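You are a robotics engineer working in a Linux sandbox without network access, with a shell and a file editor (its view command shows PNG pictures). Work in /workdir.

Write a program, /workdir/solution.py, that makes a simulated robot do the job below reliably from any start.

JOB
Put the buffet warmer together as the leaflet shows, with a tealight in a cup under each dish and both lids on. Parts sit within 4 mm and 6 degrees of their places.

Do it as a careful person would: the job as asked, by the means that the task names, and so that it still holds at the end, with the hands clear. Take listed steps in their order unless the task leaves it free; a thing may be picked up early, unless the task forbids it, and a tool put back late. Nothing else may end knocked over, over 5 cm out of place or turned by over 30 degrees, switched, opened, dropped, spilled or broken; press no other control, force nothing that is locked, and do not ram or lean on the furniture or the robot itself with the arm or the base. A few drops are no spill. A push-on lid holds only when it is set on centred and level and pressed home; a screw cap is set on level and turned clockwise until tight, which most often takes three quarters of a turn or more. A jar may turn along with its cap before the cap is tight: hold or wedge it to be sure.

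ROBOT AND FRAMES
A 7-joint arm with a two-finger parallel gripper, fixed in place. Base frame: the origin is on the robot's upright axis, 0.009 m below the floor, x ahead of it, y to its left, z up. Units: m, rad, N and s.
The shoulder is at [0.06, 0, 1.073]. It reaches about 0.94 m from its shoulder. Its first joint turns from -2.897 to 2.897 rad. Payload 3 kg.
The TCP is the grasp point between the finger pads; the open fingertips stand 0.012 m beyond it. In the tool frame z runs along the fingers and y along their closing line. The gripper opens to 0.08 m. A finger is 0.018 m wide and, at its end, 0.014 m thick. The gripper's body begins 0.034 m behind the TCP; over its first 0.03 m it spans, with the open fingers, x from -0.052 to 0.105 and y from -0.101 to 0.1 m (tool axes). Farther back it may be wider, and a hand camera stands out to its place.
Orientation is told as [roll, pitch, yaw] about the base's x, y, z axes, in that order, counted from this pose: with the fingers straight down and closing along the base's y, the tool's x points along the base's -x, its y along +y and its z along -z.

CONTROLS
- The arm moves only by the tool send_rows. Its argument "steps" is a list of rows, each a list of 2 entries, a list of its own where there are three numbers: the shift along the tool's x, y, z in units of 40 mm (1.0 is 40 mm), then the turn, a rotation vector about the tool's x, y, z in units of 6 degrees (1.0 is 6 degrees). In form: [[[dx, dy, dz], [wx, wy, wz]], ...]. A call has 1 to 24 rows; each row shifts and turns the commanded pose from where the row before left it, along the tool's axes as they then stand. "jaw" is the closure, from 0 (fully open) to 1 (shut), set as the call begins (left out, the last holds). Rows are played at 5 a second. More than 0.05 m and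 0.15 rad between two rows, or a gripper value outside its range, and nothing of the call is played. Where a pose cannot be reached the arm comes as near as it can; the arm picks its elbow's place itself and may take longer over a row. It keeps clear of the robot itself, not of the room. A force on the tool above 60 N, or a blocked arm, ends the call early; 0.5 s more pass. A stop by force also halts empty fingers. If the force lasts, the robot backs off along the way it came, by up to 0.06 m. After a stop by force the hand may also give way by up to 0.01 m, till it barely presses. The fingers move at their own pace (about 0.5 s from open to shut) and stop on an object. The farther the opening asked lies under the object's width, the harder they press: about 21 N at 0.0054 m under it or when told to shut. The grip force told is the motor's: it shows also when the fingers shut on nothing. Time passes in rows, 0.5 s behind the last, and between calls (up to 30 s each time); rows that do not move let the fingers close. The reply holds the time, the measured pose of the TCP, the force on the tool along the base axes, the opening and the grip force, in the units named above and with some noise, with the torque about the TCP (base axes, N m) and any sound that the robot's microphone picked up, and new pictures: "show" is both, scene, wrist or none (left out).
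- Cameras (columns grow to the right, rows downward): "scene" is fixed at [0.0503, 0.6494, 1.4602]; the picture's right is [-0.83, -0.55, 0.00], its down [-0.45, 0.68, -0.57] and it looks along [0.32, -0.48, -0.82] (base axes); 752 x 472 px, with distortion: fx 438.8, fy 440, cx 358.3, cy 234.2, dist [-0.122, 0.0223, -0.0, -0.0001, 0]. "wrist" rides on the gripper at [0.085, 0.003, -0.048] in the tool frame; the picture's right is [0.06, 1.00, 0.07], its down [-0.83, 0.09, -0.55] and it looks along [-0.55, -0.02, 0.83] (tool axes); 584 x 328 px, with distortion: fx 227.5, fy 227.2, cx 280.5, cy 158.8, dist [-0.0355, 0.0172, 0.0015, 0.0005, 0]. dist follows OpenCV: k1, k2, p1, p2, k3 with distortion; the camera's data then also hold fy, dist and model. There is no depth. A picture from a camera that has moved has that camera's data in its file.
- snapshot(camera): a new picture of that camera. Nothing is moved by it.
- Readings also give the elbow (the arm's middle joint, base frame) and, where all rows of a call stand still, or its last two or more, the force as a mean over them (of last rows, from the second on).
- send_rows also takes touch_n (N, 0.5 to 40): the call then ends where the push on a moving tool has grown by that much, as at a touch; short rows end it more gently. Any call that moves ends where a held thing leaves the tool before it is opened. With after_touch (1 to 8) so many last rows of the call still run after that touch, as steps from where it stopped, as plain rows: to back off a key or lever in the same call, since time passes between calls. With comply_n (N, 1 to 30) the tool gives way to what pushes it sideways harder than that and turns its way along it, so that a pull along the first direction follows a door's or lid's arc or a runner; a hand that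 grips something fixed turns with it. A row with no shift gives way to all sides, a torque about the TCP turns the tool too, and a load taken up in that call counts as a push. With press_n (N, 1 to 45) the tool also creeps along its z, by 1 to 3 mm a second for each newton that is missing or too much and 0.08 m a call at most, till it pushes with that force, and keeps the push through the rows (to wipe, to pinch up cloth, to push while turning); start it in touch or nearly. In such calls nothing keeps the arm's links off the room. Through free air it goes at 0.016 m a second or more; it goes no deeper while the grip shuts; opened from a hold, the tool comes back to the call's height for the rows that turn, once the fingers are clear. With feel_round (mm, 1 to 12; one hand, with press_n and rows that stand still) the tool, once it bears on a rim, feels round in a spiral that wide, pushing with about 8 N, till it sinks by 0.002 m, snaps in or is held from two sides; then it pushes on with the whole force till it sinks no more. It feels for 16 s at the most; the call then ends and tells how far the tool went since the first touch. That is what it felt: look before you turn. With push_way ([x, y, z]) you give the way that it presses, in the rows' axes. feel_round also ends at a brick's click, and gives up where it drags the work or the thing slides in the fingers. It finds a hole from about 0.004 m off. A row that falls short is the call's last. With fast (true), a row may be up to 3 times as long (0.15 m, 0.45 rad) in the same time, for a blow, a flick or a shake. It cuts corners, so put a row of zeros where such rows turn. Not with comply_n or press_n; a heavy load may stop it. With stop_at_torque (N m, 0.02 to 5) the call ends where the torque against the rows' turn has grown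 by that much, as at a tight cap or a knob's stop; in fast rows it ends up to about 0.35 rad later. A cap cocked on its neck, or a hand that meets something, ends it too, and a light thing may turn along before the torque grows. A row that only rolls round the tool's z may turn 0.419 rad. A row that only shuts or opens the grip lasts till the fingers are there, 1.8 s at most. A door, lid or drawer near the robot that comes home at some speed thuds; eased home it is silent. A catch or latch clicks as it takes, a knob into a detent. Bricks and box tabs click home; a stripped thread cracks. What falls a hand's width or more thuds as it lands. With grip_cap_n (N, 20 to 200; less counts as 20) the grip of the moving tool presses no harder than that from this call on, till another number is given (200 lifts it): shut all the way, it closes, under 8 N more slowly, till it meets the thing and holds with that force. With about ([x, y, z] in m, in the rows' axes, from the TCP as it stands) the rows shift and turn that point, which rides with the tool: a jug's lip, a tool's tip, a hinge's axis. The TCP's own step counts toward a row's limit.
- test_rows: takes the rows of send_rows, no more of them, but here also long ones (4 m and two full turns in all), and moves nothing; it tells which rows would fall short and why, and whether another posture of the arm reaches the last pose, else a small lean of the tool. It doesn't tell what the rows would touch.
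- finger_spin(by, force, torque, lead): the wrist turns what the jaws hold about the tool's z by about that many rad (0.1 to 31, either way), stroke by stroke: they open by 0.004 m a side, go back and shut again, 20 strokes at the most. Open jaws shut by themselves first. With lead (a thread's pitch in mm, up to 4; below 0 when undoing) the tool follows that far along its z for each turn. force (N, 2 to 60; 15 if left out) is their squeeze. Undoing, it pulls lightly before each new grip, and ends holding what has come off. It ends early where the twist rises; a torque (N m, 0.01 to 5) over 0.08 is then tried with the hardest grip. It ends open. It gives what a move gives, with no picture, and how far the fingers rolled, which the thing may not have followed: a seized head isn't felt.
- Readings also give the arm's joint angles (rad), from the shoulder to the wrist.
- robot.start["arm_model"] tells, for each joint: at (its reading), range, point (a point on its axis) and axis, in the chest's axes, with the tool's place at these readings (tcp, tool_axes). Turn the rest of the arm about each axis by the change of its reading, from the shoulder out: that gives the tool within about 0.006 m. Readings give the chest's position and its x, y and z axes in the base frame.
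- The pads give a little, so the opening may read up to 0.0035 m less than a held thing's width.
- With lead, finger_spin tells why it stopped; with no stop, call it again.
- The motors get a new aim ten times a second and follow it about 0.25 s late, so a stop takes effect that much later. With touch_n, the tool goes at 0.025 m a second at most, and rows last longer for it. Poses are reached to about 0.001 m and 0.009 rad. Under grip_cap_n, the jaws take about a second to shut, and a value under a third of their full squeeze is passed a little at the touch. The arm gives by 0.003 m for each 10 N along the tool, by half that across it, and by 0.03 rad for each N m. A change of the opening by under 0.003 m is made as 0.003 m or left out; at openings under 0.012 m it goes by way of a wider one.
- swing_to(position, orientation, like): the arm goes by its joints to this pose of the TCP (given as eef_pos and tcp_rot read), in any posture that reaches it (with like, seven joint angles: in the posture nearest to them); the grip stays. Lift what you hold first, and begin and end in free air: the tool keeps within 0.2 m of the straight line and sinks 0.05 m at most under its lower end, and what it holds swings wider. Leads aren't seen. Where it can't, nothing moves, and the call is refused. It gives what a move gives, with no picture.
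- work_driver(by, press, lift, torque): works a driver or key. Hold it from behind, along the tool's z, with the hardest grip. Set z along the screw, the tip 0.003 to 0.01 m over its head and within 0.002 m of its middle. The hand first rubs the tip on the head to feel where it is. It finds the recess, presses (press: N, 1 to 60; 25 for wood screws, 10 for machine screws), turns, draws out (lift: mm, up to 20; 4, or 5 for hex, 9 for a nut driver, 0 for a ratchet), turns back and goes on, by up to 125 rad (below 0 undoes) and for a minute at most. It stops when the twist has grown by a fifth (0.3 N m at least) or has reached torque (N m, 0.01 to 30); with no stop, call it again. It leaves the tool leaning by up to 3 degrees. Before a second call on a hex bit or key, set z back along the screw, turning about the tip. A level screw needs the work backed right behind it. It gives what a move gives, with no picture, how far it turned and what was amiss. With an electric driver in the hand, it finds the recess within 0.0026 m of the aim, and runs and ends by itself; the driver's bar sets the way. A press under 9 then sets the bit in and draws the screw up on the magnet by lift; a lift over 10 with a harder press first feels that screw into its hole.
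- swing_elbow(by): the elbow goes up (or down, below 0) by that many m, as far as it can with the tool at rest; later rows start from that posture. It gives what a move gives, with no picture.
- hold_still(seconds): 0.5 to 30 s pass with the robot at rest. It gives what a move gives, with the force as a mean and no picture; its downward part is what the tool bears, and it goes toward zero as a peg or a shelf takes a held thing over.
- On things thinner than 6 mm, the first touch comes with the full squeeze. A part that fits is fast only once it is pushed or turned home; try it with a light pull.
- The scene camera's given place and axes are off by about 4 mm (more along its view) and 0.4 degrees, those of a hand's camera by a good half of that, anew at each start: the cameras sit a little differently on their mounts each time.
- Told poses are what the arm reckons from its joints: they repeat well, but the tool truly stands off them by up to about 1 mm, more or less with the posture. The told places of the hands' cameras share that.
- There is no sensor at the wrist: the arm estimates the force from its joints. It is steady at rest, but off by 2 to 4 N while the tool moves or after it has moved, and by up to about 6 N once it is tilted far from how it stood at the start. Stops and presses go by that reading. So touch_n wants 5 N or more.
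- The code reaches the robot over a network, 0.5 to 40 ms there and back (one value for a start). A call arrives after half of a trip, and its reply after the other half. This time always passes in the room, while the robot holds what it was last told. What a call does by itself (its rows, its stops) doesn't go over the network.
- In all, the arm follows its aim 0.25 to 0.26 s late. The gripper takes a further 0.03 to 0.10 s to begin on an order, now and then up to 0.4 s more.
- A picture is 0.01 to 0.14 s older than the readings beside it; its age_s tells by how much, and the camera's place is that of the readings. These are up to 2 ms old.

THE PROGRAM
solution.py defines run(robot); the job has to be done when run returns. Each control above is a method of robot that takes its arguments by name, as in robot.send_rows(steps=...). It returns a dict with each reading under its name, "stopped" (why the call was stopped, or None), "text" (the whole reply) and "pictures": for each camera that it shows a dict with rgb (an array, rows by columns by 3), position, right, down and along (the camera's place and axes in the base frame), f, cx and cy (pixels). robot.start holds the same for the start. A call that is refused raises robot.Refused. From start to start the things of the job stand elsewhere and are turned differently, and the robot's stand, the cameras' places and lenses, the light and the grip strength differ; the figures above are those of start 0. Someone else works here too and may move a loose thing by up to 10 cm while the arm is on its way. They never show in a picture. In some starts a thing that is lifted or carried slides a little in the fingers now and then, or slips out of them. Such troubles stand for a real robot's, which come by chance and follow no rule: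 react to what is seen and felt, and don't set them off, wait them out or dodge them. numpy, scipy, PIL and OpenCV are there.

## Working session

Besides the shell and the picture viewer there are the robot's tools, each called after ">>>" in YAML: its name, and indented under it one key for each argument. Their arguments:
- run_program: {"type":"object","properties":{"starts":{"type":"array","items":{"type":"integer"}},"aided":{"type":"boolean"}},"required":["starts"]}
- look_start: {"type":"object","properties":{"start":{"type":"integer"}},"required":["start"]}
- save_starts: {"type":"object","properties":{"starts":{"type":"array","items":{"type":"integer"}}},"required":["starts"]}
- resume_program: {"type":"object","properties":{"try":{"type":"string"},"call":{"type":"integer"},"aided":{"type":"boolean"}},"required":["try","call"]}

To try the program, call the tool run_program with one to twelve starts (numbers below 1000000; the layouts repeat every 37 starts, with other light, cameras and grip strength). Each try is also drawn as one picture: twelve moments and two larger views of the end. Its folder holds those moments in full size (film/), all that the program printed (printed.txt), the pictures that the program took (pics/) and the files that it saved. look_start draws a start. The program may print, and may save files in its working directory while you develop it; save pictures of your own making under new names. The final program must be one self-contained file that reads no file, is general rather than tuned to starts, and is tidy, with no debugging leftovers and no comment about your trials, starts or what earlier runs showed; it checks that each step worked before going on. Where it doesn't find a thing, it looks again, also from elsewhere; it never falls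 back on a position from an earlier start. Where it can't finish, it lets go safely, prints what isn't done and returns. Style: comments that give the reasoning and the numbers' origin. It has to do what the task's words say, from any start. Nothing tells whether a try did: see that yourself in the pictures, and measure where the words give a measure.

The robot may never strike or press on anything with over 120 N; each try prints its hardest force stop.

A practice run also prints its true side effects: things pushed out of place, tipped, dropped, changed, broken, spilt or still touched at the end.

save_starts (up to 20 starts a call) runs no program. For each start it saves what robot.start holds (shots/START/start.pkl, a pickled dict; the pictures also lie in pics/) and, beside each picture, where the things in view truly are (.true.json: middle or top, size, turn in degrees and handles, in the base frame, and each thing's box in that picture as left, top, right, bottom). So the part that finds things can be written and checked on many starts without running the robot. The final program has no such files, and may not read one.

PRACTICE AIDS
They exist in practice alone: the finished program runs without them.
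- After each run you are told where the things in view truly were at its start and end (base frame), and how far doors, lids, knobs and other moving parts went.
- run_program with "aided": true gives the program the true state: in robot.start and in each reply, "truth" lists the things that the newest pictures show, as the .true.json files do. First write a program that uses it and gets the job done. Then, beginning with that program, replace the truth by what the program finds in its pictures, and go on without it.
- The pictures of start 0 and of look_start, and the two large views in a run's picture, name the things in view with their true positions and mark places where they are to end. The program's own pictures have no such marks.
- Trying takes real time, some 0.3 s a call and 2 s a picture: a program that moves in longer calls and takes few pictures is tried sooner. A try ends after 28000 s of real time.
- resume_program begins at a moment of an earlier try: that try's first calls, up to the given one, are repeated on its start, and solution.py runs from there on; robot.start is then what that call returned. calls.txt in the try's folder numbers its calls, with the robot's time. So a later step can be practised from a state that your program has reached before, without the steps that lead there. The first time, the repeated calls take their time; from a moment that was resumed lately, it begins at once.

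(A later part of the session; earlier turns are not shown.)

```bash
cd /workdir/dev; cat src/00_head.py src/10_shapes.py
```

```text
"""Put the buffet warmer together in the order that its leaflet shows.

The base stays where it stands. Onto it go the two burner cups, the tealights,
the side panels, the top frame, the dishes and the lids.

The fits leave about a millimetre of play, so every part is located by fitting a
model of its edges to pictures of the hand camera, whose mounting is calibrated
on the base first. A part is looked at again just before it is gripped, in the
hand just before it is set down, and once more after it has been let go.
"""
from collections import namedtuple
from functools import cached_property
from itertools import islice, product

import cv2
import numpy as np
from scipy import ndimage
from scipy.linalg import eigh
from scipy.spatial import ConvexHull, cKDTree
from scipy.spatial.transform import Rotation

MM = 0.001
X, Y, Z = np.eye(3)


# ---------------------------------------------------------------- geometry

def unit(v):
    v = np.asarray(v, float)
    return v / (np.linalg.norm(v, axis=-1, keepdims=True) + 1e-12)


def norm(v):
    return np.linalg.norm(v, axis=-1)


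def turn(rotvec):
    return cv2.Rodrigues(np.array(rotvec, float))[0]


def rotvec(matrix):
    return Rotation.from_matrix(matrix).as_rotvec()


def wrap(angle, period=2 * np.pi):
    return (angle + period / 2) % period - period / 2


def bearing(v):
    return float(np.arctan2(v[1], v[0]))


def heading(angle):
    return np.array([np.cos(angle), np.sin(angle), 0.0])


class Pose:
    """A rigid placement: `pose @ pose` chains, `pose @ points` maps points."""

    def __init__(self, p=(0, 0, 0), R=np.eye(3)):
        self.p = np.array(p, float)
        self.R = np.array(R, float)

    def __matmul__(self, other):
        if isinstance(other, Pose):
            R = self.R @ other.R
            # One Newton step toward a true rotation keeps rounding errors from building up.
            return Pose(self.p + self.R @ other.p, 1.5 * R - 0.5 * R @ R.T @ R)
        return np.asarray(other, float) @ self.R.T + self.p

    def inv(self):
        return Pose(-self.p @ self.R, self.R.T)

    def shifted(self, by):
        return Pose(self.p + by, self.R)

    def turned(self, by, about=None):
        about = self.p if about is None else about
        R = turn(by)
        return Pose(about + R @ (self.p - about), R @ self.R)

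    def at_height(self, z):
        return Pose((*self.p[:2], z), self.R)

    @property
    def yaw(self):
        return bearing(self.R[:, 0])

    @property
    def tilt(self):
        return float(np.arccos(np.clip(self.R[2, 2], -1, 1)))


def upright(p, yaw=0.0):
    return Pose(p, turn(yaw * Z))


# ------------------------------------------------------------------- parts
BASE_HALF = [134.5, 67.6, 7.6, 1.5]
RING = [57, 25.8, 29.1, 12.4]
CHANNEL = [122, 5.8, 65, 26.2]
MOUTH = [3.1, 61.1]
FRAME_HALF = [140, 70, 2]
OPENING = [57, 45.3, 53.8]
SLOT = [122, 34, 2.7, 12.5]
HANDLE = [136.2, 3.3, 19.4, 28.5]
PANEL = [59.85, 1.5, 97.5, 2]
TAB = [34, 10.8, 108.4, 3.4]
FLANGE = [54.1, 62.6, 22, 49.2]
BOWL = [44.9, 53.4, 13]
BOWL_FOOT = [37.7, 45.5, 7]
LID = [52.15, 60.6, 20.2, 8.5]
SKIRT = [43, 51.5, 12]
KNOB = [11.5, 19, 32.2, 1.2]
CUP = [24, 21, 15.2, 23.9]
LIGHT = [18.75, 23.4]
BOARD_HALF = [85, 125, 8]
HOLDERS_TOP = (0, 75, 24)
LEAFLET = [210, 136, 264]


def rounded(half_x, half_y, radius=0.0, at=(0, 0), facets=6):
    """Counter-clockwise outline of a rectangle with rounded corners, or a circle."""
    points = []
    for k, (sx, sy) in enumerate(((1, 1), (-1, 1), (-1, -1), (1, -1))):
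        for a in (k + np.linspace(0, 1, facets + 1)) * np.pi / 2:
            points.append((sx * (half_x - radius) + radius * np.cos(a),
                           sy * (half_y - radius) + radius * np.sin(a)))
    points = np.array(points) + at
    return points[norm(points - np.roll(points, 1, 0)) > 1e-6]


def circle(radius, at=(0, 0), facets=8):
    """The corners lie a little outside, so that the facets' middles are on the circle."""
    radius = radius / np.cos(np.pi / 4 / facets)
    return rounded(radius, radius, radius, at, facets)


def at_height(outline, z):
    return np.column_stack([outline, np.full(len(outline), float(z))])


def lattice(xs, ys, zs):
    return np.stack(np.meshgrid(xs, ys, zs), -1).reshape(-1, 3) * MM


# An edge shows whenever its first face does, only as a silhouette, or only in a close-up.
PLAIN, SILHOUETTE, CLOSE_UP = range(3)


class Shape:
    """A part's visible edges, its convex solids (what it hides) and its skin (what can be hit).

    An edge sample holds its place, its direction, the normals of the two faces that meet
    there, and `shade`: +1 or -1 where the first face is known to be lighter or darker than
    what lies beyond the edge. Its `kind` tells when it can be seen.
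    """

    def __init__(self, name, period):
        self.name = name
        self.period = period        # the part looks the same after this turn; 0 if it is round
        self.edges = np.zeros((0, 14))
        self.planes = np.zeros((0, 4))
        self.first_plane = []
        self.skin = np.zeros((0, 3))
        self.dark = np.zeros((0, 3))    # points on its black paint

    def line(self, a, b, face, side, shade=0, kind=PLAIN, pitch=5.0):
        a, b = np.asarray(a, float), np.asarray(b, float)
        count = max(1, int(round(norm(b - a) / pitch)))
        points = a + (np.arange(count)[:, None] + 0.5) / count * (b - a)
        rest = np.r_[unit(b - a), face, side, shade, kind]
        self.edges = np.vstack([self.edges, np.hstack([points * MM, np.tile(rest, (count, 1))])])
        self.skin = np.vstack([self.skin, points * MM])

    def loop(self, corners, face=Z, hole=False, **style):
        for a, b in zip(corners, np.roll(corners, -1, 0)):
            side = unit(np.cross(b - a, face))
            self.line(a, b, face, -side if hole else side, **style)

    def wall(self, rings, shade=0):
        """The silhouettes of a body that runs through these outlines, from its foot up."""
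        rings = np.array(rings)
        ahead = np.roll(rings, -1, 1)
        faces = unit(np.cross((ahead - rings)[:-1], np.diff(rings, axis=0)))
        axis = unit(rings[-1].mean(0) - rings[0].mean(0))
        caps = np.tile(axis, (1, rings.shape[1], 1))
        bands = np.concatenate([-caps, faces, caps])
        for i in range(len(rings)):
            for j in range(rings.shape[1]):
                self.line(rings[i, j], ahead[i, j], bands[i + 1, j], bands[i, j], shade, SILHOUETTE)
                if i:
                    self.line(rings[i - 1, j], rings[i, j], faces[i - 1, j], faces[i - 1, j - 1],
                              shade, SILHOUETTE)

    def solid(self, *rings):
        planes = ConvexHull(np.vstack(rings) * MM).equations
        self.first_plane.append(len(self.planes))
        self.planes = np.vstack([self.planes, np.unique(planes.round(6), axis=0)])

    def prism(self, outline, foot, top):
        rings = [at_height(outline, foot), at_height(outline, top)]
        self.solid(*rings)
        return rings


def base_shape():
    shape = Shape("base", np.pi)
    shape.wall(shape.prism(rounded(*BASE_HALF[:2]), BASE_HALF[3], BASE_HALF[2]))
    for end in (-1, 1):
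        at = (end * RING[0], 0)
        shape.loop(at_height(circle(RING[1], at), RING[3]), hole=True, shade=1)
        shape.loop(at_height(circle(RING[2], at), RING[3]), shade=1)
        at = (end * CHANNEL[0], 0)
        _, top = shape.prism(rounded(*CHANNEL[1:3], at=at), BASE_HALF[2], CHANNEL[3])
        shape.loop(top)
        shape.loop(at_height(rounded(*MOUTH, at=at), CHANNEL[3]), hole=True, shade=1)
    shape.dark = lattice((-105, -57, 0, 57, 105), (-50, 0, 50), BASE_HALF[2])
    return shape


def frame_shape():
    shape = Shape("frame", np.pi)
    hx, hy, top = FRAME_HALF
    shape.wall([at_height(rounded(hx, hy), z) for z in (0, top)])
    shape.prism(rounded(OPENING[0] - OPENING[1], hy), 0, top)
    inner = OPENING[0] + OPENING[1]
    for end in (-1, 1):
        shape.loop(at_height(rounded(*OPENING[1:], at=(end * OPENING[0], 0)), top), hole=True)
        shape.prism(rounded((hx - inner) / 2, hy, at=(end * (hx + inner) / 2, 0)), 0, top)
        shape.prism(rounded(hx, (hy - OPENING[2]) / 2, at=(0, end * (hy + OPENING[2]) / 2)), 0, top)
        for side in (-1, 1):
            slot = rounded(*SLOT[2:], at=(end * SLOT[0], side * SLOT[1]))
            shape.loop(at_height(slot, top), hole=True)
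        shape.wall(shape.prism(rounded(*HANDLE[1:3], at=(end * HANDLE[0], 0)), top, HANDLE[3]), -1)
    shape.dark = lattice((-HANDLE[0], HANDLE[0]), (-12, 0, 12), HANDLE[3] * 0.6)
    return shape


def panel_shape():
    shape = Shape("panel", np.pi)
    half, thick, top, cut = PANEL
    mid, tab, tip, bevel = TAB

    def faces(outline):
        return [np.array([(x, y, z) for x, z in outline], float) for y in (thick, -thick)]

    def tab_at(x):
        return [(x + tab, top), (x + tab, tip - bevel), (x + tab - bevel, tip),
                (x - tab + bevel, tip), (x - tab, tip - bevel), (x - tab, top)]

    body = [(-half, top), (-half, cut), (cut - half, 0), (half - cut, 0), (half, cut), (half, top)]
    front, back = faces(body + tab_at(mid) + tab_at(-mid))
    shape.wall([front, back], -1)
    shape.edges = shape.edges[shape.edges[:, 2] > 0]    # its foot is lost in its own shadow
    # A held panel is seen edge-on, and only the creases across its edge tell if it has slid.
    sides = unit(np.cross(np.roll(front, -1, 0) - front, -Y))
    for k, corner in enumerate(front):
        shape.line(corner * (1, 0.7, 1), corner * (1, -0.7, 1), sides[k], sides[k - 1], 0, CLOSE_UP, 0.7)
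    for outline in (body, tab_at(mid), tab_at(-mid)):
        shape.solid(*faces(outline))
    shape.skin = np.vstack([shape.skin, lattice(np.linspace(-half, half, 13), 0, np.linspace(0, top, 11))])
    shape.dark = np.vstack([lattice((-52, -26, 0, 26, 52), 0, (30, 62, 90)), lattice((-mid, mid), 0, top + 5)])
    return shape


def dish_shape():
    shape = Shape("dish", np.pi)
    top = FLANGE[3]
    under, rim = shape.prism(rounded(*FLANGE[:3]), top - 2.3, top)
    shape.loop(rim)
    shape.loop(under[::-1], face=-Z, kind=SILHOUETTE)
    foot, mouth = at_height(rounded(*BOWL_FOOT), 0), at_height(rounded(*BOWL), top)
    shape.loop(mouth, hole=True)
    shape.solid(foot, mouth)
    shape.loop(foot[::-1], face=-Z, kind=SILHOUETTE)
    return shape


def lid_shape():
    shape = Shape("lid", np.pi)
    shape.loop(shape.prism(rounded(*LID[:3]), LID[3] - 1, LID[3])[1])
    radius, foot, top, bevel = KNOB
    rings = [at_height(circle(r, facets=5), z) for r, z in
             ((radius - bevel, foot), (radius, foot + bevel), (radius, top - bevel), (radius - bevel, top))]
    shape.wall(rings, -1)
    shape.solid(*rings)
    shape.skin = np.vstack([shape.skin, at_height(rounded(*SKIRT), 0) * MM])
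    shape.dark = lattice((-5, 5), (-5, 5), top - 3)
    return shape


def cup_shape():
    shape = Shape("cup", 0)
    foot, rim = at_height(circle(CUP[3]), 0), at_height(circle(CUP[0]), CUP[2])
    shape.solid(foot, rim)
    shape.wall([foot, rim])
    shape.loop(foot[::-1], face=-Z)
    shape.loop(rim)
    shape.loop(at_height(circle(CUP[1]), CUP[2]), hole=True)
    return shape


def tealight_shape():
    shape = Shape("tealight", 0)
    foot, top = shape.prism(circle(LIGHT[0]), 0, LIGHT[1])
    shape.wall([foot, top])
    shape.loop(foot[::-1], face=-Z)
    shape.loop(top, shade=1)
    return shape


def board_shape():
    """The panels come on this board, at the end with its four slotted holders."""
    shape = Shape("board", 2 * np.pi)
    foot, top = shape.prism(rounded(*BOARD_HALF[:2]), 0, BOARD_HALF[2])
    shape.loop(top)
    holders = lattice(np.outer((-1, 1), np.arange(28, 53, 6)), np.add.outer((50, 100), (-6, 6)), (16, 24))
    shape.skin = np.vstack([shape.skin, foot * MM, holders])
    return shape


def leaflet_shape():
    """A sheet that leans back on its stand. The hand's camera sees its lower edge and the sides."""
    shape = Shape("leaflet", 2 * np.pi)
    half, back, top = LEAFLET
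    up, face = np.array([0, back, top]), unit((0, -top, back))
    shape.line(-half * X, half * X, Z, -Y)
    for side in (-X, X):
        shape.line(half * side, half * side + up / 2, face, side, shade=1)
    shape.solid([half * side + s * up + d * Y for side in (-X, X) for s in (0, 1) for d in (0, 1)])
    shape.skin = np.array([x * X + s * up for x in np.linspace(-half, half, 29) for s in np.linspace(0, 1, 21)]) * MM
    return shape


def finger_shape():
    """In tool axes, from the pad's face. It only ever hides things."""
    shape = Shape("finger", 0)
    _, root = shape.prism(rounded(9, 7, at=(0, 7)), 12, -4)
    shape.solid(root, at_height(rounded(10, 12, at=(0, 24)), -34))
    return shape


def all_shapes():
    return {s.name: s for s in (base_shape(), frame_shape(), panel_shape(), dish_shape(),
                                lid_shape(), cup_shape(), tealight_shape(), board_shape(),
                                leaflet_shape(), finger_shape())}


SHAPES = all_shapes()


class Part:
    """One thing in the room: its shape, its size relative to that shape and its pose."""

    def __init__(self, name, pose, scale=1.0):
        self.name = name
        self.shape = SHAPES[name]
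        self.pose = pose
        self.scale = scale
        self.seat = None        # where it has been seen to sit in the warmer
        self.doubtful = False   # it was taken only for want of a better match

    def at(self, *local_mm):
        return self.pose @ (np.array(local_mm) * MM * self.scale)

    def moved_to(self, pose):
        return Part(self.name, pose, self.scale)

    def middle(self):
        return self.at(0, 0, self.shape.skin[:, 2].max() / 2 / MM)

    def skin(self):
        return self.pose @ (self.shape.skin * self.scale)

    def foot(self):
        return self.skin()[:, 2].min()

    def top(self):
        return self.skin()[:, 2].max()

    def lies_under(self, others):
        """The share of the part that has one of the others over it."""
        skin = self.skin()
        return np.any([other.blocks(skin, skin + Z, 0) for other in others], 0).mean()

    def blocks(self, starts, ends, margin):
        """Which of these stretches of sight pass through the part, grown by the margin?"""
        into = self.pose.inv()
        normals, offsets = self.shape.planes[:, :3], self.shape.planes[:, 3] * self.scale - margin
        outside = (into @ starts) @ normals.T + offsets
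        rate = ((ends - starts) @ into.R.T) @ normals.T
        rate[np.abs(rate) < 1e-9] = 1e-9
        cross = -outside / rate
        enter = np.maximum.reduceat(np.where(rate < 0, cross, 0), self.shape.first_plane, axis=1)
        leave = np.minimum.reduceat(np.where(rate > 0, cross, 1), self.shape.first_plane, axis=1)
        return (np.minimum(leave, 1) > np.maximum(enter, 0)).any(1)
```

```bash
cd /workdir/dev; cat src/60_scene.py
```

```text
# ------------------------------------------------------------ keeping track

# Large parts come first, since they hide small ones and rule out look-alikes.
KIT = {"base": 1, "frame": 1, "panel": 2, "dish": 2, "lid": 2, "tealight": 2, "cup": 2}
# How they may lean (rad): with one side up on a board, by about its thickness in their own radius.
LEANS = {"base": (0,), "frame": (0, 0.05), "panel": (0, 0.07), "dish": (0, 0.11), "lid": (0, 0.11),
         "tealight": (0, 0.2, 0.4), "cup": (0, 0.17, 0.33)}
# After a fall, large parts may be propped up on others, and small ones lie any way round.
PROPPED = (0, 0.12, 0.24, 0.36, 0.48)
TUMBLED = np.pi * np.array((0, 14, 7, 1, 13, 2, 12, 6, 8, 5, 9, 3, 11, 4, 10)) / 14
ON_TABLE = (0, 0.003, 0.006, 0.009)     # heights of a foot, from the table's up to a board's
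USUAL_TABLE = 0.74      # where the search for the table's height begins

# A part that is there shows 0.7 to 0.95 of its edges. Clutter bears out about 0.4.
PLAINLY, SEEN, GONE = 0.74, 0.55, 0.42

# Doubts for `fit`, in level axes along the part: one that is free, one that lies level, and one that can
# only have slid a little. The panels can lean 2.4 degrees, which shifts the frame by 4.5 mm.
FREE = np.repeat([4 * MM, 0.1], 3)
LEVEL = np.array([0.01, 0.01, 0.01, 0.001, 0.001, 0.05])
SLID = np.array([1.5 * MM, 1.5 * MM, 0.05 * MM, 2e-4, 2e-4, 0.01])
SWAYED = np.array([5 * MM, 1.5 * MM, 0.05 * MM, 2e-4, 2e-4, 0.01])
LEANING = np.array([1 * MM, 0.5 * MM, 0.05 * MM, 0.05, 2e-4, 0.005])
IN_SEAT = {**dict.fromkeys(SHAPES, SLID), "panel": LEANING, "frame": SWAYED}

Guess = namedtuple("Guess", "part score views")


class Scene:
    """Knows where the parts are, and moves the camera about to find out."""

    def __init__(self, arm):
        self.arm = arm
        self.mount = Mount(3 * MM, 0.005)
        self.base = None
        self.loose = []
        self.placed = []        # the base, and what has been seen to sit in its seat
        self.guesses = []       # what the latest search has turned up
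        self.fixtures = []      # the panels' board with its holders, and the leaflet
        self.table = USUAL_TABLE
        self.scale = 0.96
        self.slant = 0.0        # added to the yaw of every look, so that a second try sees other sides

    @property
    def parts(self):
        return self.placed + self.loose

    @property
    def large_parts(self):
        return [part for part in self.parts if part.shape.period]

    def others(self, part):
        return [other for other in self.parts if other is not part]

    def missing(self, name):
        return KIT[name] - sum(part.name == name for part in self.parts)

    def picture(self):
        self.arm.play([], 2, show="wrist")
        fingers = [Part("finger", self.arm.pose @ upright(side * self.arm.opening / 2 * Y, yaw))
                   for side, yaw in ((1, 0), (-1, np.pi))]
        return View(self.arm.reply["pictures"]["wrist"], self.mount, fingers)

    def travel(self, goal, held=None):
        """Go up, across and down. A load is carried low, so that it has not far to fall."""
        arm = self.arm
        load = arm.pose.inv() @ held.skin() if held else np.zeros((0, 3))
        height = Planner(self, held).travel_height(arm.pose, goal, load)
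        # The empty hand also stays over anything that may have been moved: panels stand 0.12 m tall.
        height = max(height, 0 if held else self.table + 0.16)
        pace = dict(stride=0.025, twist=0.09) if held else {}
        for pose in (arm.pose, goal):
            arm.go(arm.drawn_in(pose.at_height(max(height, pose.p[2]))), **pace)
            if not held:
                arm.unwind()
        arm.go(goal, touch_n=8)

    def look(self, target, yaw, height=0.19, back=0.5, lean=0.0, over=0.16):
        """A picture from `height` above the target and `back` times that short of it.

        The wish gives way to the arm's reach, and the tool stays `over` the table.
        """
        out = bearing(target - self.arm.shoulder)
        hand = hand_pose(target, out + np.clip(wrap(yaw - out - 0.8) + 0.8 + self.slant, -1.6, 3.2), lean)
        eye = target + height * (Z - back * heading(self.arm.spin(hand)))
        hand = hand.shifted(eye - hand @ self.arm.camera)
        hand = hand.at_height(max(hand.p[2], self.table + over))
        for _ in range(80):
            if self.arm.strain(hand) < 0.5:
                break
            # The arm works best about 0.6 m from its axis.
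            offset = (hand.p - self.arm.shoulder) * (1, 1, 0)
            hand = hand.shifted(0.015 * unit(offset) * np.sign(0.6 - norm(offset)))
        clear = Planner(self).travel_height(hand, hand)
        self.travel(hand.at_height(max(hand.p[2], clear)))
        return self.picture()

    def shift(self, part, motion):
        """Move a part together with all that it carries."""
        part.pose = motion @ part.pose
        for rider in self.placed:
            if rider.seat and rider.seat.carrier is part:
                self.shift(rider, motion)

    def track(self, part, views, doubt=FREE):
        """Follow a part from where it is thought to be. Returns its support, None if it is hidden."""
        pose, share = locate(part, views, self.others(part), doubt)
        if share and share > SEEN:
            self.shift(part, pose @ part.pose.inv())
        return share

    def confirm(self, part, views, doubt=FREE):
        return (self.track(part, views, doubt) or 0) > SEEN

    def review(self, views, spot, least=GONE, spared=()):
        """Follow all parts near a spot. Forget and return those whose place is plainly empty."""
        gone = []
        lids = [part for part in self.parts if part.name == "lid"]
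        framed = any(part.name == "frame" and part.top() > self.table + 0.1 for part in self.parts)
        for part in self.parts:
            placed = part in self.placed
            # A lid leaves only 2 mm of a dish's rim in sight, and its own edge would pass for that.
            hidden = part.name == "dish" and part.lies_under(lids) > 0.3
            # The frame leaves one long side of the base in sight, along which a fit could wander.
            hidden |= framed and part is self.base
            if norm((part.pose.p - spot)[:2]) < (0.3 if placed else 0.15) and not hidden:
                share = self.track(part, views, IN_SEAT[part.name] if placed else FREE)
                part.doubtful &= (share or 0) <= PLAINLY
                # What is under the frame is dimly seen, but cannot get away.
                caged = framed and placed and part.foot() < self.table + 0.03
                if share is not None and share < least and not caged and part not in spared:
                    gone.append(part)
        for part in gone:
            self.forget(part)
        return gone

    def forget(self, part):
        for group in (self.placed, self.loose):
            if part in group:
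                group.remove(part)
        for rider in [rider for rider in self.placed if rider.seat and rider.seat.carrier is part]:
            self.forget(rider)

    def is_possible(self, part):
        """A part can be neither in the table nor in another part, but for a tealight in a cup."""
        skin, middle = part.skin(), part.middle()[None]
        for other in self.others(part):
            pair = {part.name: part, other.name: other}
            if len(pair) == 1 and norm(other.middle() - middle) < 12 * MM:
                return False
            if set(pair) == {"cup", "tealight"} and pair["tealight"].foot() > pair["cup"].foot() + 2 * MM:
                continue
            if other.blocks(middle, middle, MM):
                return False
            # Dishes and channels count as solid, and a seated panel has a fifth of itself in its channel.
            allowed = 1 if other.name == "dish" else 0.3 if set(pair) == {"base", "panel"} else 0.15
            if other.blocks(skin, skin, -1.5 * MM).mean() > allowed:
                return False
        return part.foot() > self.table - 5 * MM

    def refine(self, part, views):
        """Fit a guess to the views. Returns whether it is worth keeping."""
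        fit([part], views, self.parts, FREE)
        if (support(part, views, self.parts) or 0) < GONE or not self.is_possible(part):
            return False
        part.pose, _ = locate(part, views, self.parts, FREE)
        # A part can lie in so many ways that one would always fit some corner or the edge of a lid.
        return part.pose.tilt < 0.45 or (weakest_support(part, views, self.parts) > 0.48
                                         and part.lies_under(self.large_parts) < 0.3)

    def search(self, name, volume, leans, heights=ON_TABLE, lying=False):
        """Guess where the missing parts of a kind are, and take a plain match at once."""
        for lean in leans:
            if self.missing(name):
                new = volume.candidates(name, self.scale, stances(name, lean, lying), heights, 10)
                new = [Guess(part, score, volume.views) for score, part in new if self.refine(part, volume.views)]
                self.guesses += new
                if self.adopt(new, PLAINLY):
                    self.adopt_rest(name, PLAINLY)

    def adopt(self, guesses, least):
        """Take the best of these guesses, if its support exceeds the least. Returns whether it did."""
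        rated = [(support(part, views, self.parts) or 0, score, part) for part, score, views in guesses
                 if part not in self.parts and self.is_possible(part)]
        share, score, part = max(rated, key=lambda entry: sum(entry[:2]), default=(0, 0, None))
        # Clutter may do well by one of the two measures, but not by both.
        if share <= least or score + share < 1.12:
            return False
        part.doubtful = share <= PLAINLY
        self.add(part)
        return True

    def adopt_rest(self, name, least=SEEN):
        """Each find changes what hides the other guesses and what they are seen against."""
        for _ in range(self.missing(name)):
            self.adopt([guess for guess in self.guesses if guess.part.name == name], least)

    def add(self, part):
        if part.name == "base":
            self.base, self.placed = part, [part]
        else:
            self.loose.append(part)

    def search_all(self, volume, thorough):
        """Search for parts as they come, then in the likeliest ways to end a fall, or in all."""
        for name in KIT:
            self.search(name, volume, LEANS[name])
        self.search("panel", volume, PROPPED if thorough else PROPPED[:2], lying=True)
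        for name in ("tealight", "cup"):
            self.search(name, volume, TUMBLED if thorough else TUMBLED[:3], np.arange(0, 0.04, 0.003))
        if thorough:
            self.search("panel", volume, PROPPED, np.arange(0.015, 0.04, 0.006), lying=True)
            self.search("panel", volume, np.arange(0, 0.7, 0.1), np.arange(0, 0.03, 0.006))
            for name in ("frame", "dish", "lid"):
                self.search(name, volume, PROPPED, np.arange(0, 0.135, 0.006))

    def find_fixtures(self, volume):
        """Note what else the hand has to keep clear of. These plain outlines match to 0.75 and more."""
        self.fixtures = []
        for name, scale, height in (("board", self.scale, 0), ("leaflet", 1, 3 * MM)):
            # Both have their high end away from the robot.
            turns = [R for R in stances(name) if R[:, 1] @ (self.base.pose.p - self.arm.shoulder) > 0]
            found = volume.candidates(name, scale, turns, [height], 15)
            part = best_match(found, volume.views, self.parts, LEVEL * (1, 1, 0.1, 1, 1, 1), 0.65)
            self.fixtures += [part] if part else []

    def spot_base(self, view):
        """The rough place of the base, if this view shows it. Height and size cannot be told apart yet."""
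        volume = Volume([view], upright(self.arm.shoulder).at_height(USUAL_TABLE), (1, 1), 5 * MM)
        turns, heights = stances("base", cell=5 * MM), (-0.04, -0.02, 0, 0.02, 0.04)
        base = best_match(volume.candidates("base", self.scale, turns, heights, 12), [view], [], LEVEL, SEEN)
        if base:
            ray = base.pose.p - view.pose.p
            yield upright(view.pose.p + ray * (USUAL_TABLE - view.pose.p[2]) / ray[2], base.pose.yaw)

    def base_guesses(self):
        """First from the fixed camera, then from a sweep of the hand's at the shoulder's height."""
        yield from self.spot_base(View(self.arm.robot.start["pictures"]["scene"], Mount(4 * MM, 0.007)))
        for way in (0.7, 0, -0.7, -1.4, 1.4, 2.1):
            self.travel(hand_pose(self.arm.shoulder + 0.5 * heading(way + self.slant), way + self.slant))
            yield from self.spot_base(self.picture())

    def overview(self, base, over=0.16):
        """Views of the base and of both its sides. Turning and leaning the hand shows how the camera sits."""
        out = bearing(base.p - self.arm.shoulder)
        out += wrap(base.yaw + np.pi / 2 - out, np.pi)
        middle = upright(base.p, out)
        # ahead of the base, to its left, the hand's yaw, the camera's height, the hand's lean
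        stations = ((-0.15, 0.36, 3.0, 0.3, 0), (-0.08, 0.36, 0, 0.33, 0), (0, 0.35, -1.5, 0.33, 0),
                    (0, 0, -1.5, 0.25, 0.25), (-0.08, 0, 0, 0.33, 0), (0, 0, 0, 0.27, -0.35),
                    (-0.08, -0.33, 0, 0.33, 0), (0, -0.33, 1.5, 0.33, 0), (-0.1, -0.3, 3.0, 0.3, 0),
                    (-0.05, 0, 3.0, 0.27, 0), (0, 0, 1.5, 0.25, 0.25))
        return [self.look(middle @ (ahead, left, 0), out + yaw, height, 0.5 + 0.7 * lean, lean, over)
                for ahead, left, yaw, height, lean in stations]

    def corner_views(self):
        """From beyond its two nearest corners, the base shows its ends and a side even under the frame."""
        base = self.base
        corners = [(base.at(x * BASE_HALF[0], y * BASE_HALF[1], 0), bearing(base.pose.R @ (-x, -y, 0)))
                   for x, y in product((-1, 1), repeat=2)]
        corners.sort(key=lambda corner: norm(corner[0] - self.arm.shoulder))
        return [self.look(corner, inward, 0.25) for corner, inward in corners[:2]]

    def whole_table(self, views):
        return Volume(views, upright(self.base.pose.p, self.base.pose.yaw), (0.7, 0.35))

    def survey(self):
        """Find the base, calibrate the camera on it and find the other parts beside it."""
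        for guess in self.base_guesses():
            views = self.overview(guess)
            (_, base), = Volume(views, guess, (0.22, 0.16)).candidates(
                "base", self.scale, stances("base"), np.arange(-0.04, 0.04, 0.003), 1)
            fit([base], views, [], LEVEL, (9, 8, 7, 6, 5, 5, 4, 4, 3, 3, 2, 1.5), calibrate=True)
            if (support(base, views, []) or 0) > 0.65:
                self.add(base)
                self.table, self.scale = base.pose.p[2], base.scale
                volume = self.whole_table(views)
                for name in KIT:
                    self.search(name, volume, LEANS[name])
                    self.adopt_rest(name)
                large = self.large_parts
                fit(large, views, self.parts, np.r_[LEVEL, np.tile(FREE, len(large) - 1)], calibrate=True)
                self.table, self.scale = base.pose.p[2], base.scale
                for part in self.parts:
                    part.scale = self.scale
                self.find_fixtures(self.whole_table(views))
                return
            self.mount.error = np.zeros(6)
        raise Setback("the warmer's base is nowhere to be seen")

    def find_missing(self, views, spot):
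        """Search near the spot, and if need be look over the whole table."""
        self.guesses = []
        self.search_all(Volume(views, upright(spot), (0.22, 0.22)), thorough=True)
        if any(map(self.missing, KIT)):
            self.search_all(self.whole_table(views + self.overview(self.base.pose, 0.23)), thorough=False)
        for name in KIT:
            self.adopt_rest(name)

    def take_stock(self, spot):
        """After a surprise: look all round the spot for whatever has moved."""
        spot = np.r_[spot[:2], self.table]
        out = bearing(spot - self.arm.shoulder)
        views = [self.look(spot, out + yaw, 0.29, 0.45, over=0.23) for yaw in (-1.5, 0, 1.5, 3.0)]
        self.review(views, spot, SEEN, spared=self.placed)
        # What was never plainly seen may be clutter, and has to win against all other guesses again.
        self.loose = [part for part in self.loose if not part.doubtful]
        self.find_missing(views, spot)
        # What has fallen may hide what is in place, so that is judged only now.
        if self.review(views, spot, SEEN, spared=self.loose):
            self.find_missing(views, spot)
```

```bash
cd /workdir/dev; cat src/70_job.py
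```

```text
# ---------------------------------------------------------------- building

MOST_SETBACKS = 20

# How far a part may sit off its grip, along and about the tool's axes. Flat pads leave it free
# only in their own plane; the frame and a dish also sag in their pinch, and a knob may roll.
IN_HAND = {name: np.array([2 * MM, 0.3 * MM, 2 * MM, 0.003, 0.04, 0.001]) for name in STEPS}
IN_HAND["frame"] = np.array([2 * MM, 0.3 * MM, 2 * MM, 0.04, 0.04, 0.001])
IN_HAND["dish"] = np.array([2 * MM, 0.5 * MM, 2 * MM, 0.06, 0.04, 0.001])
IN_HAND["lid"] = np.array([2 * MM, 0.5 * MM, 2 * MM, 0.02, 0.04, 0.04])
DISH_SAG = np.radians(2)

# Should a part catch on its seat's edge, it is aimed this much to each side in turn.
ASIDES = MM * np.array([(0, 0, 0), (0, 0, 0), (0, 1.5, 0), (0, -1.5, 0), (1.5, 0, 0), (-1.5, 0, 0)])


def offset(part, seat):
    return part.middle() - part.moved_to(seat.pose).middle()


def slid(part, hand):
    """Where its weight may have taken a held part: straight down, or a fallen panel round its tab."""
    depth = part.top() - (hand @ tip_points(0))[:, 2].min()
    poses = [part.pose.shifted(-sink * Z) for sink in np.arange(3 * MM, depth, 1.5 * MM)]
    across = part.pose.R[:, 0]
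    if part.name == "panel" and abs(across @ hand.R[:, 1]) > 0.7:
        axis = across * np.copysign(1, np.cross(part.pose.R[:, 2], Z) @ across)
        poses += [part.pose.turned(swing * axis, part.at(0, 0, PANEL[2] + 4))
                  for swing in np.arange(-0.15, part.pose.tilt + 0.15, 0.05)]
    return poses


def is_sunk(part, seat):
    """Is the part down in its seat, well within the 4 mm and 6 degrees asked, but for leaning panels?"""
    off = offset(part, seat)
    play = 9 * MM if part.name in ("panel", "frame") else 3.2 * MM
    askew = abs(wrap(part.pose.yaw - seat.pose.yaw, np.pi)) if part.shape.period else 0
    # A seated part may seem 1.5 mm too high at one side; one that hangs on a rim or a tab, 4 mm at least.
    rise = off[2] + np.max(part.shape.skin[:, :2] @ part.pose.R[2, :2])
    return norm(off[:2]) < play and abs(rise) < 2.7 * MM and askew < 0.06 and part.pose.tilt < 0.1


class Builder:
    """Takes the leaflet's steps in their order, and repeats one until it is seen to have worked."""

    def __init__(self, robot):
        self.arm = Arm(robot)
        self.scene = Scene(self.arm)
        self.tried = []         # grips that have failed in this step
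        self.spot = None        # where the work is, and so where to look after a setback
        self.held = None        # the part in the fingers,
        self.hold = None        # its pose in the tool's frame
        self.origin = None      # and the pose that it was taken from

    def lacking(self):
        """The steps that are still open, each with its number of parts."""
        names = [part.name for part in self.scene.placed]
        return {name: step.count - names.count(name) for name, step in STEPS.items()
                if names.count(name) < step.count}

    def free_seats(self, name):
        step, placed = STEPS[name], self.scene.placed
        seats = [Seat(carrier, upright(np.array(place) * MM * carrier.scale, step.yaw))
                 for carrier in placed if carrier.name == step.carrier for place in step.places]
        return [seat for seat in seats
                if not any(part.name == name and norm(offset(part, seat)) < 0.02 for part in placed)]

    def off_place(self, point):
        """How far a point is beside the nearest of the places, as they are counted from the base."""
        return min(((point - self.scene.base.at(*place)) * (1, 1, 0)
                    for step in STEPS.values() for place in step.places), key=norm)

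    def accept(self, part):
        """Count a loose part as placed if it sits in one of the free seats."""
        part.seat = next((seat for seat in self.free_seats(part.name) if is_sunk(part, seat)), None)
        if part.seat:
            self.scene.loose.remove(part)
            self.scene.placed.append(part)
            self.tried = []
            # Its height and lean are known better from the seat than from the pictures.
            if part.name != "panel":
                part.pose = upright(part.middle(), part.pose.yaw).at_height(part.seat.pose.p[2])
        return bool(part.seat)

    def plan(self, parts):
        """The best move of one of these parts to a seat. A fallen panel may have to go by way of its board."""
        scene, best, options = self.scene, None, []
        for part in parts:
            strays = [other for other in scene.loose if other is not part]
            seats = [seat for seat in self.free_seats(part.name) if not part.moved_to(seat.pose).lies_under(strays)]
            options.append((part, Planner(scene, part), seats))
        for part, planner, seats in options:
            best = planner.best(part, seats, self.tried, best.cost if best else np.inf) or best
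        for part, planner, seats in options:
            if not best and part.name == "panel":
                best = planner.best(part, planner.lay_byes(part, seats), self.tried)
        return best

    def review(self, views):
        for gone in self.scene.review(views, self.spot):
            self.spot = gone.middle()
            raise Setback(f"a {gone.name} is not where it should be")

    def examine(self, part, yaw, last=False):
        """Measure a part and its neighbours from close by: along `yaw`, first or `last`, and from the side."""
        arm, scene = self.arm, self.scene
        self.spot = part.middle()
        aside = yaw - np.copysign(1.4, yaw - bearing(self.spot - arm.shoulder) - 0.8)
        scene.travel(arm.pose.at_height(max(arm.pose.p[2], scene.table + 0.17)))
        arm.grip(FULL_OPENING)
        views = [scene.look(self.spot, way) for way in ((aside, yaw) if last else (yaw, aside))]
        self.review(views)
        if not part.shape.period:
            part.pose = true_way_up(part, views, scene.others(part))
        if not scene.confirm(part, views):
            raise Setback(f"the {part.name} cannot be made out")

    def grasp(self, plan):
        arm, scene = self.arm, self.scene
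        part, grip = plan.part, plan.grip
        arm.grip(grip.opening)
        # The last look is taken with the fingertips 25 mm over the part.
        rise = part.top() - (part.pose @ grip.hand).p[2] + 37 * MM
        scene.travel((part.pose @ grip.hand).shifted(rise * Z))
        share = scene.track(part, [scene.picture()], SLID)
        if share is not None and share < (GONE + SEEN) / 2:
            raise Setback(f"the {part.name} has been moved")
        hand = part.pose @ grip.hand
        self.tried.append(hand)
        up = unit(Z - hand.R[:, 1] * hand.R[2, 1])
        near = hand.shifted((rise - 20 * MM) * up)
        arm.go(near, touch_n=8)
        arm.settle(near, near.p)
        self.close_on(part, grip)

    def close_on(self, part, grip):
        arm, hand = self.arm, part.pose @ grip.hand
        arm.move(hand, stride=0.003, touch_n=6)
        if norm(arm.pose.p - hand.p) > 4 * MM:
            raise Setback(f"the hand met something on its way to the {part.name}")
        # A tealight is wax in thin foil; the rest is steel.
        arm.grip(0, 6, grip_cap_n=25 if part.name == "tealight" else 60)
        if not 0.6 * grip.width < arm.opening < grip.width + 4 * MM:
            arm.grip(grip.opening)
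            raise Setback(f"the fingers missed the {part.name}")
        # The pads centre the part and turn it square to themselves; other errors stay.
        error = hand.inv() @ arm.pose
        self.hold = (grip.hand @ Pose(error.p * (1, 0, 1), turn(rotvec(error.R) * Y))).inv()
        self.held, self.origin, arm.load_width = part, arm.pose @ self.hold, arm.opening

    def see_hold(self):
        """Measure how the held part sits in the fingers. Returns the view."""
        arm, scene, part = self.arm, self.scene, self.held
        view = scene.picture()
        arm.check_hold()
        part.pose = arm.pose @ self.hold
        others, slides = scene.others(part), slid(part, arm.pose)
        if part.name == "panel" and abs(self.hold.R[1, 1]) > 0.7:
            part.pose = locate_edge_on(part, view, others, arm.pose, slides)
        else:
            pose, share = locate(part, [view], others, IN_HAND[part.name], arm.pose, slides)
            part.pose = pose if share and share > SEEN else part.pose
        self.hold = arm.pose.inv() @ part.pose
        return view

    def lift(self):
        self.arm.go(self.arm.pose.shifted(25 * MM * Z), stride=0.006)

    def comes_along(self, grip):
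        """Lift the part that has just been gripped. Returns whether it is still as deep in the fingers."""
        self.lift()
        if self.held.name == "dish":
            self.hold = self.hold.turned(np.copysign(DISH_SAG, self.hold.p[1]) * X, np.zeros(3))
        self.see_hold()
        return norm((self.hold @ grip.hand).p) < 7 * MM

    def pick_up(self, plan):
        self.grasp(plan)
        if not self.comes_along(plan.grip):
            # The fingers stay around it while they take it anew, or a panel could topple.
            self.arm.move(self.origin @ self.hold.inv(), stride=1.5 * MM, touch_n=6)
            self.open_hand(plan.grip.opening)
            self.close_on(plan.part, plan.grip)
            if not self.comes_along(plan.grip):
                raise Setback(f"the {plan.part.name} keeps sliding in the fingers")

    def let_hang(self, plan):
        """If a fallen panel swings about its tab, its weight is left to stand it up. Returns a new plan."""
        arm, panel = self.arm, plan.part
        yaw = arm.spin(arm.pose)
        to_foot = heading(yaw) @ (panel.pose.p - arm.pose.p)
        # High enough for it to hang clear of the other panel.
        arm.go(arm.pose.at_height(self.scene.table + 0.24), stride=0.008)
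        self.see_hold()
        # Friction stops the swing early; turning the fingers the panel's way takes up some of the rest.
        self.scene.travel(arm.drawn_in(hand_pose(arm.pose.p, yaw, np.copysign(0.35, to_foot))), panel)
        self.see_hold()
        self.origin = Pose(self.origin.p, panel.pose.R)
        grip = plan.grip._replace(hand=self.hold.inv())
        plan = Planner(self.scene, panel).best(panel, self.free_seats("panel"), given=grip)
        if not plan:
            raise Setback("the panel hangs so that it cannot be set in")
        return plan

    def carry(self, goal):
        """Take the held part to 25 mm over where it would begin to sink into a seat at the goal."""
        part = self.held
        part.pose = self.arm.pose @ self.hold
        hand = goal.shifted((STEPS[part.name].entry * part.scale + 25) * MM * Z) @ self.hold.inv()
        # Turning on the spot is no small move: the gripper's body is 0.2 m wide.
        if norm((goal.p - part.pose.p)[:2]) < 12 * MM and norm(rotvec(goal.R @ part.pose.R.T)) < 0.12:
            self.arm.go(hand, stride=0.006)
        else:
            self.scene.travel(hand, part)

    def sight_in(self, seat):
        """See the held part and what it goes onto in one picture, so that the camera's errors cancel."""
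        view, carrier = self.see_hold(), seat.carrier
        # A dish goes wherever the frame sways.
        for part in (carrier.seat.carrier, carrier) if carrier.name == "dish" else (carrier,):
            share = self.scene.track(part, [view], IN_SEAT[part.name])
            if share is not None and share < GONE and part in self.scene.placed:
                self.spot = part.middle()
                raise Setback(f"the {part.name} is not where it was")

    def aim(self, plan):
        """So that the parts' plays do not add up, 0.6 mm of each is spent toward the true place."""
        seat, off = plan.seat.pose, self.off_place(plan.seat.pose.p)
        seat = seat.shifted(-unit(off) * min(norm(off), 0.6 * MM))
        return seat @ release(self.held, self.hold.inv(), self.arm.opening, plan.tilt)

    def lower(self, goal):
        """Lower the held part gently toward the goal, until it is there or touches something."""
        arm, part = self.arm, self.held
        depth = (STEPS[part.name].entry * part.scale + 4) * MM
        over = goal.shifted(depth * Z)
        arm.move(over @ self.hold.inv(), touch_n=8)
        arm.settle(over @ self.hold.inv(), over.p)
        arm.check_hold()
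        # Half a millimetre too deep presses with under 2 N. A stop comes 0.25 s late, so slowly.
        down = goal.p - (arm.pose @ self.hold).p - 0.5 * MM * Z
        if arm.move(arm.pose.shifted(down), stride=max(1.5 * MM, depth / 22), touch_n=6):
            arm.move(arm.pose.shifted(MM * Z))
        arm.check_hold()

    def is_down(self, goal):
        return (self.arm.pose @ self.hold).p[2] - goal.p[2] < STEPS[self.held.name].slack * MM

    def open_hand(self, opening):
        arm = self.arm
        self.scene.shift(self.held, arm.pose @ self.hold @ self.held.pose.inv())
        self.held, arm.load_width = None, 0
        arm.grip(opening, 4)

    def let_go(self):
        """Open just enough to be clear of the part, and rise slowly until the fingers are past it."""
        self.open_hand(self.arm.opening + 10 * MM)
        self.arm.move(self.arm.pose.shifted(0.04 * Z), stride=0.01)

    def set_down(self, plan):
        part, seat = plan.part, plan.seat
        for aside in ASIDES:
            self.carry(self.aim(plan))
            self.sight_in(seat)
            self.lower(self.aim(plan) @ Pose(aside))
            # The far end of the frame can pry the fingers apart before a touch is felt.
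            if part.name == "frame" and self.is_down(self.aim(plan)):
                self.sight_in(seat)
            # A part that is only half righted is laid on its seat, where it cannot roll away.
            if norm(plan.tilt) > 0.7:
                return self.let_go()
            if self.is_down(self.aim(plan)):
                self.let_go()
                part.pose = seat.pose
                return
            self.lift()
        raise Setback(f"the {part.name} does not go into its seat")

    def put_back(self):
        for aside in ASIDES[1:]:
            self.carry(self.origin)
            self.lower(self.origin @ Pose(aside))
            if self.is_down(self.origin):
                break
        self.let_go()

    def drag(self, panel):
        """Slide a flat panel into reach under the fingertips, whose pads hold it better than the table does."""
        arm = self.arm
        path = Planner(self.scene, panel).pull(panel, self.free_seats("panel"))
        if path:
            arm.grip(PULL_OPENING)
            self.scene.travel(path[0].shifted(20 * MM * Z))
            arm.move(path[0].shifted(-3 * MM * Z), stride=1.5 * MM, touch_n=6)
            for goal in path[1:]:
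                down = (-Z @ arm.pose.R).tolist()
                if arm.move(goal.at_height(arm.pose.p[2]), stride=5 * MM, twist=0.04, press_n=8, push_way=down):
                    break
            panel.pose = arm.pose @ path[0].inv() @ panel.pose
            self.spot = panel.middle()

    def add_one(self, name):
        arm = self.arm
        loose = [part for part in self.scene.loose if part.name == name]
        if not loose:
            raise Setback(f"no {name} is in sight")
        # What has fallen onto the warmer may sit in a seat already, or block one.
        part, plan = min(loose, key=lambda part: norm(self.off_place(part.middle()))), self.plan(loose)
        if plan and norm(self.off_place(part.middle())) > 0.01:
            part = plan.part
        self.examine(part, arm.spin(plan.part.pose @ plan.grip.hand if plan else arm.pose), last=True)
        if self.accept(part):
            return
        plan = self.plan([part])
        if not plan:
            if name == "panel" and part.top() < self.scene.table + 0.04:
                self.drag(part)
            raise Setback(f"the {name} could not be gripped where it was")
        self.pick_up(plan)
        if name == "panel" and norm(rotvec(self.hold.R @ plan.grip.hand.R)) > 0.1:
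            plan = self.let_hang(plan)
        self.set_down(plan)
        self.examine(part, arm.spin(arm.pose))
        if not self.accept(part):
            raise Setback(f"the {name} does not yet sit right")

    def is_crooked(self, part):
        """Has a placed part, which can still be reached, used up more than its share of the 4 mm allowed?"""
        framed = "frame" not in self.lacking()
        if part.name == "panel":
            # It stands by itself up to 1.7 degrees. Once the frame is on, it goes with that.
            return part.pose.tilt > np.radians(1) and not framed
        # A dish stays within its play of the frame and of its lid.
        limits = {"frame": 1.7 * MM, "lid": 2.3 * MM} if framed else {"tealight": 2.8 * MM}
        return norm(self.off_place(part.middle())) > limits.get(part.name, np.inf)

    def set_straight(self, part):
        """Slide a crooked part to its place without taking it out."""
        arm = self.arm
        plan = Planner(self.scene, part).best(part, [part.seat], self.tried)
        if plan:
            self.examine(part, arm.spin(part.pose @ plan.grip.hand), last=True)
        if plan and self.is_crooked(part):
            self.grasp(plan)
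            seat = part.seat.pose
            goal = upright(seat.p - self.off_place(seat.p), part.pose.yaw + wrap(seat.yaw - part.pose.yaw, np.pi))
            hand = goal.at_height(self.origin.p[2] + PANEL_FALL * (part.name == "panel")) @ self.hold.inv()
            arm.settle(hand, hand.p)
            self.let_go()
            self.examine(part, arm.spin(arm.pose))

    def inspect(self):
        """Measure the finished warmer and its base in the same pictures."""
        scene = self.scene
        self.spot = scene.base.middle()
        views = scene.corner_views()
        scene.track(scene.base, views, 2 * SLID)
        self.review(views)

    def straighten(self):
        """Set all crooked parts straight, in up to three rounds."""
        for rounds_left in (3, 2, 1, 0):
            if not self.lacking():
                self.inspect()
            if not rounds_left or not any(map(self.is_crooked, self.scene.placed)):
                break
            for part in filter(self.is_crooked, self.scene.placed):
                self.set_straight(part)

    def withdraw(self):
        """Put back what is held, and rise clear of everything."""
        arm = self.arm
        try:
            if self.held:
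                arm.check_hold()
                self.put_back()
        except Setback:
            self.held.pose = arm.pose @ self.hold
            self.spot = self.held.middle()
            if not arm.has_lost_load():
                arm.move(arm.pose.at_height(self.scene.table + 14 * MM), stride=0.003, touch_n=6)
                self.let_go()
            self.held, arm.load_width = None, 0
        arm.move(arm.pose.at_height(max(arm.pose.p[2], self.scene.table + 0.23)), stride=0.015)
        arm.grip(FULL_OPENING)

    def build(self):
        for attempt in range(MOST_SETBACKS):
            # Steps of the golden angle never repeat a view.
            self.scene.slant = 0.6 * np.sin(2.4 * attempt)
            try:
                if self.spot is None:
                    self.scene.survey()
                    self.spot = self.scene.base.middle()
                else:
                    self.withdraw()
                    self.scene.take_stock(self.spot)
                # What has not been found cannot be kept clear of. Low parts may turn up later.
                for name in filter(self.scene.missing, KIT if attempt < 2 else ["panel"]):
                    raise Setback(f"a {name} has not been found")
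                self.straighten()
                while self.lacking():
                    self.add_one(next(iter(self.lacking())))
                    self.straighten()
                for part in filter(self.is_crooked, self.scene.placed):
                    if norm(self.off_place(part.middle())) > 3.6 * MM:
                        raise Setback(f"a {part.name} sits too far off its place")
                return
            except (Setback, self.arm.robot.Refused) as why:
                print(f"Setback: {why}.")
        raise Setback("there were too many setbacks")


def run(robot):
    builder = Builder(robot)
    try:
        builder.build()
        print("The buffet warmer is complete.")
    except Setback as why:
        left = ", ".join(f"{count} x {name}" for name, count in builder.lacking().items())
        print(f"Stopped, because {why}. Not done: {left or 'setting the top straight'}.")
    try:
        builder.withdraw()
    except robot.Refused as why:
        print(f"The hand could not be taken clear: {why}")
```

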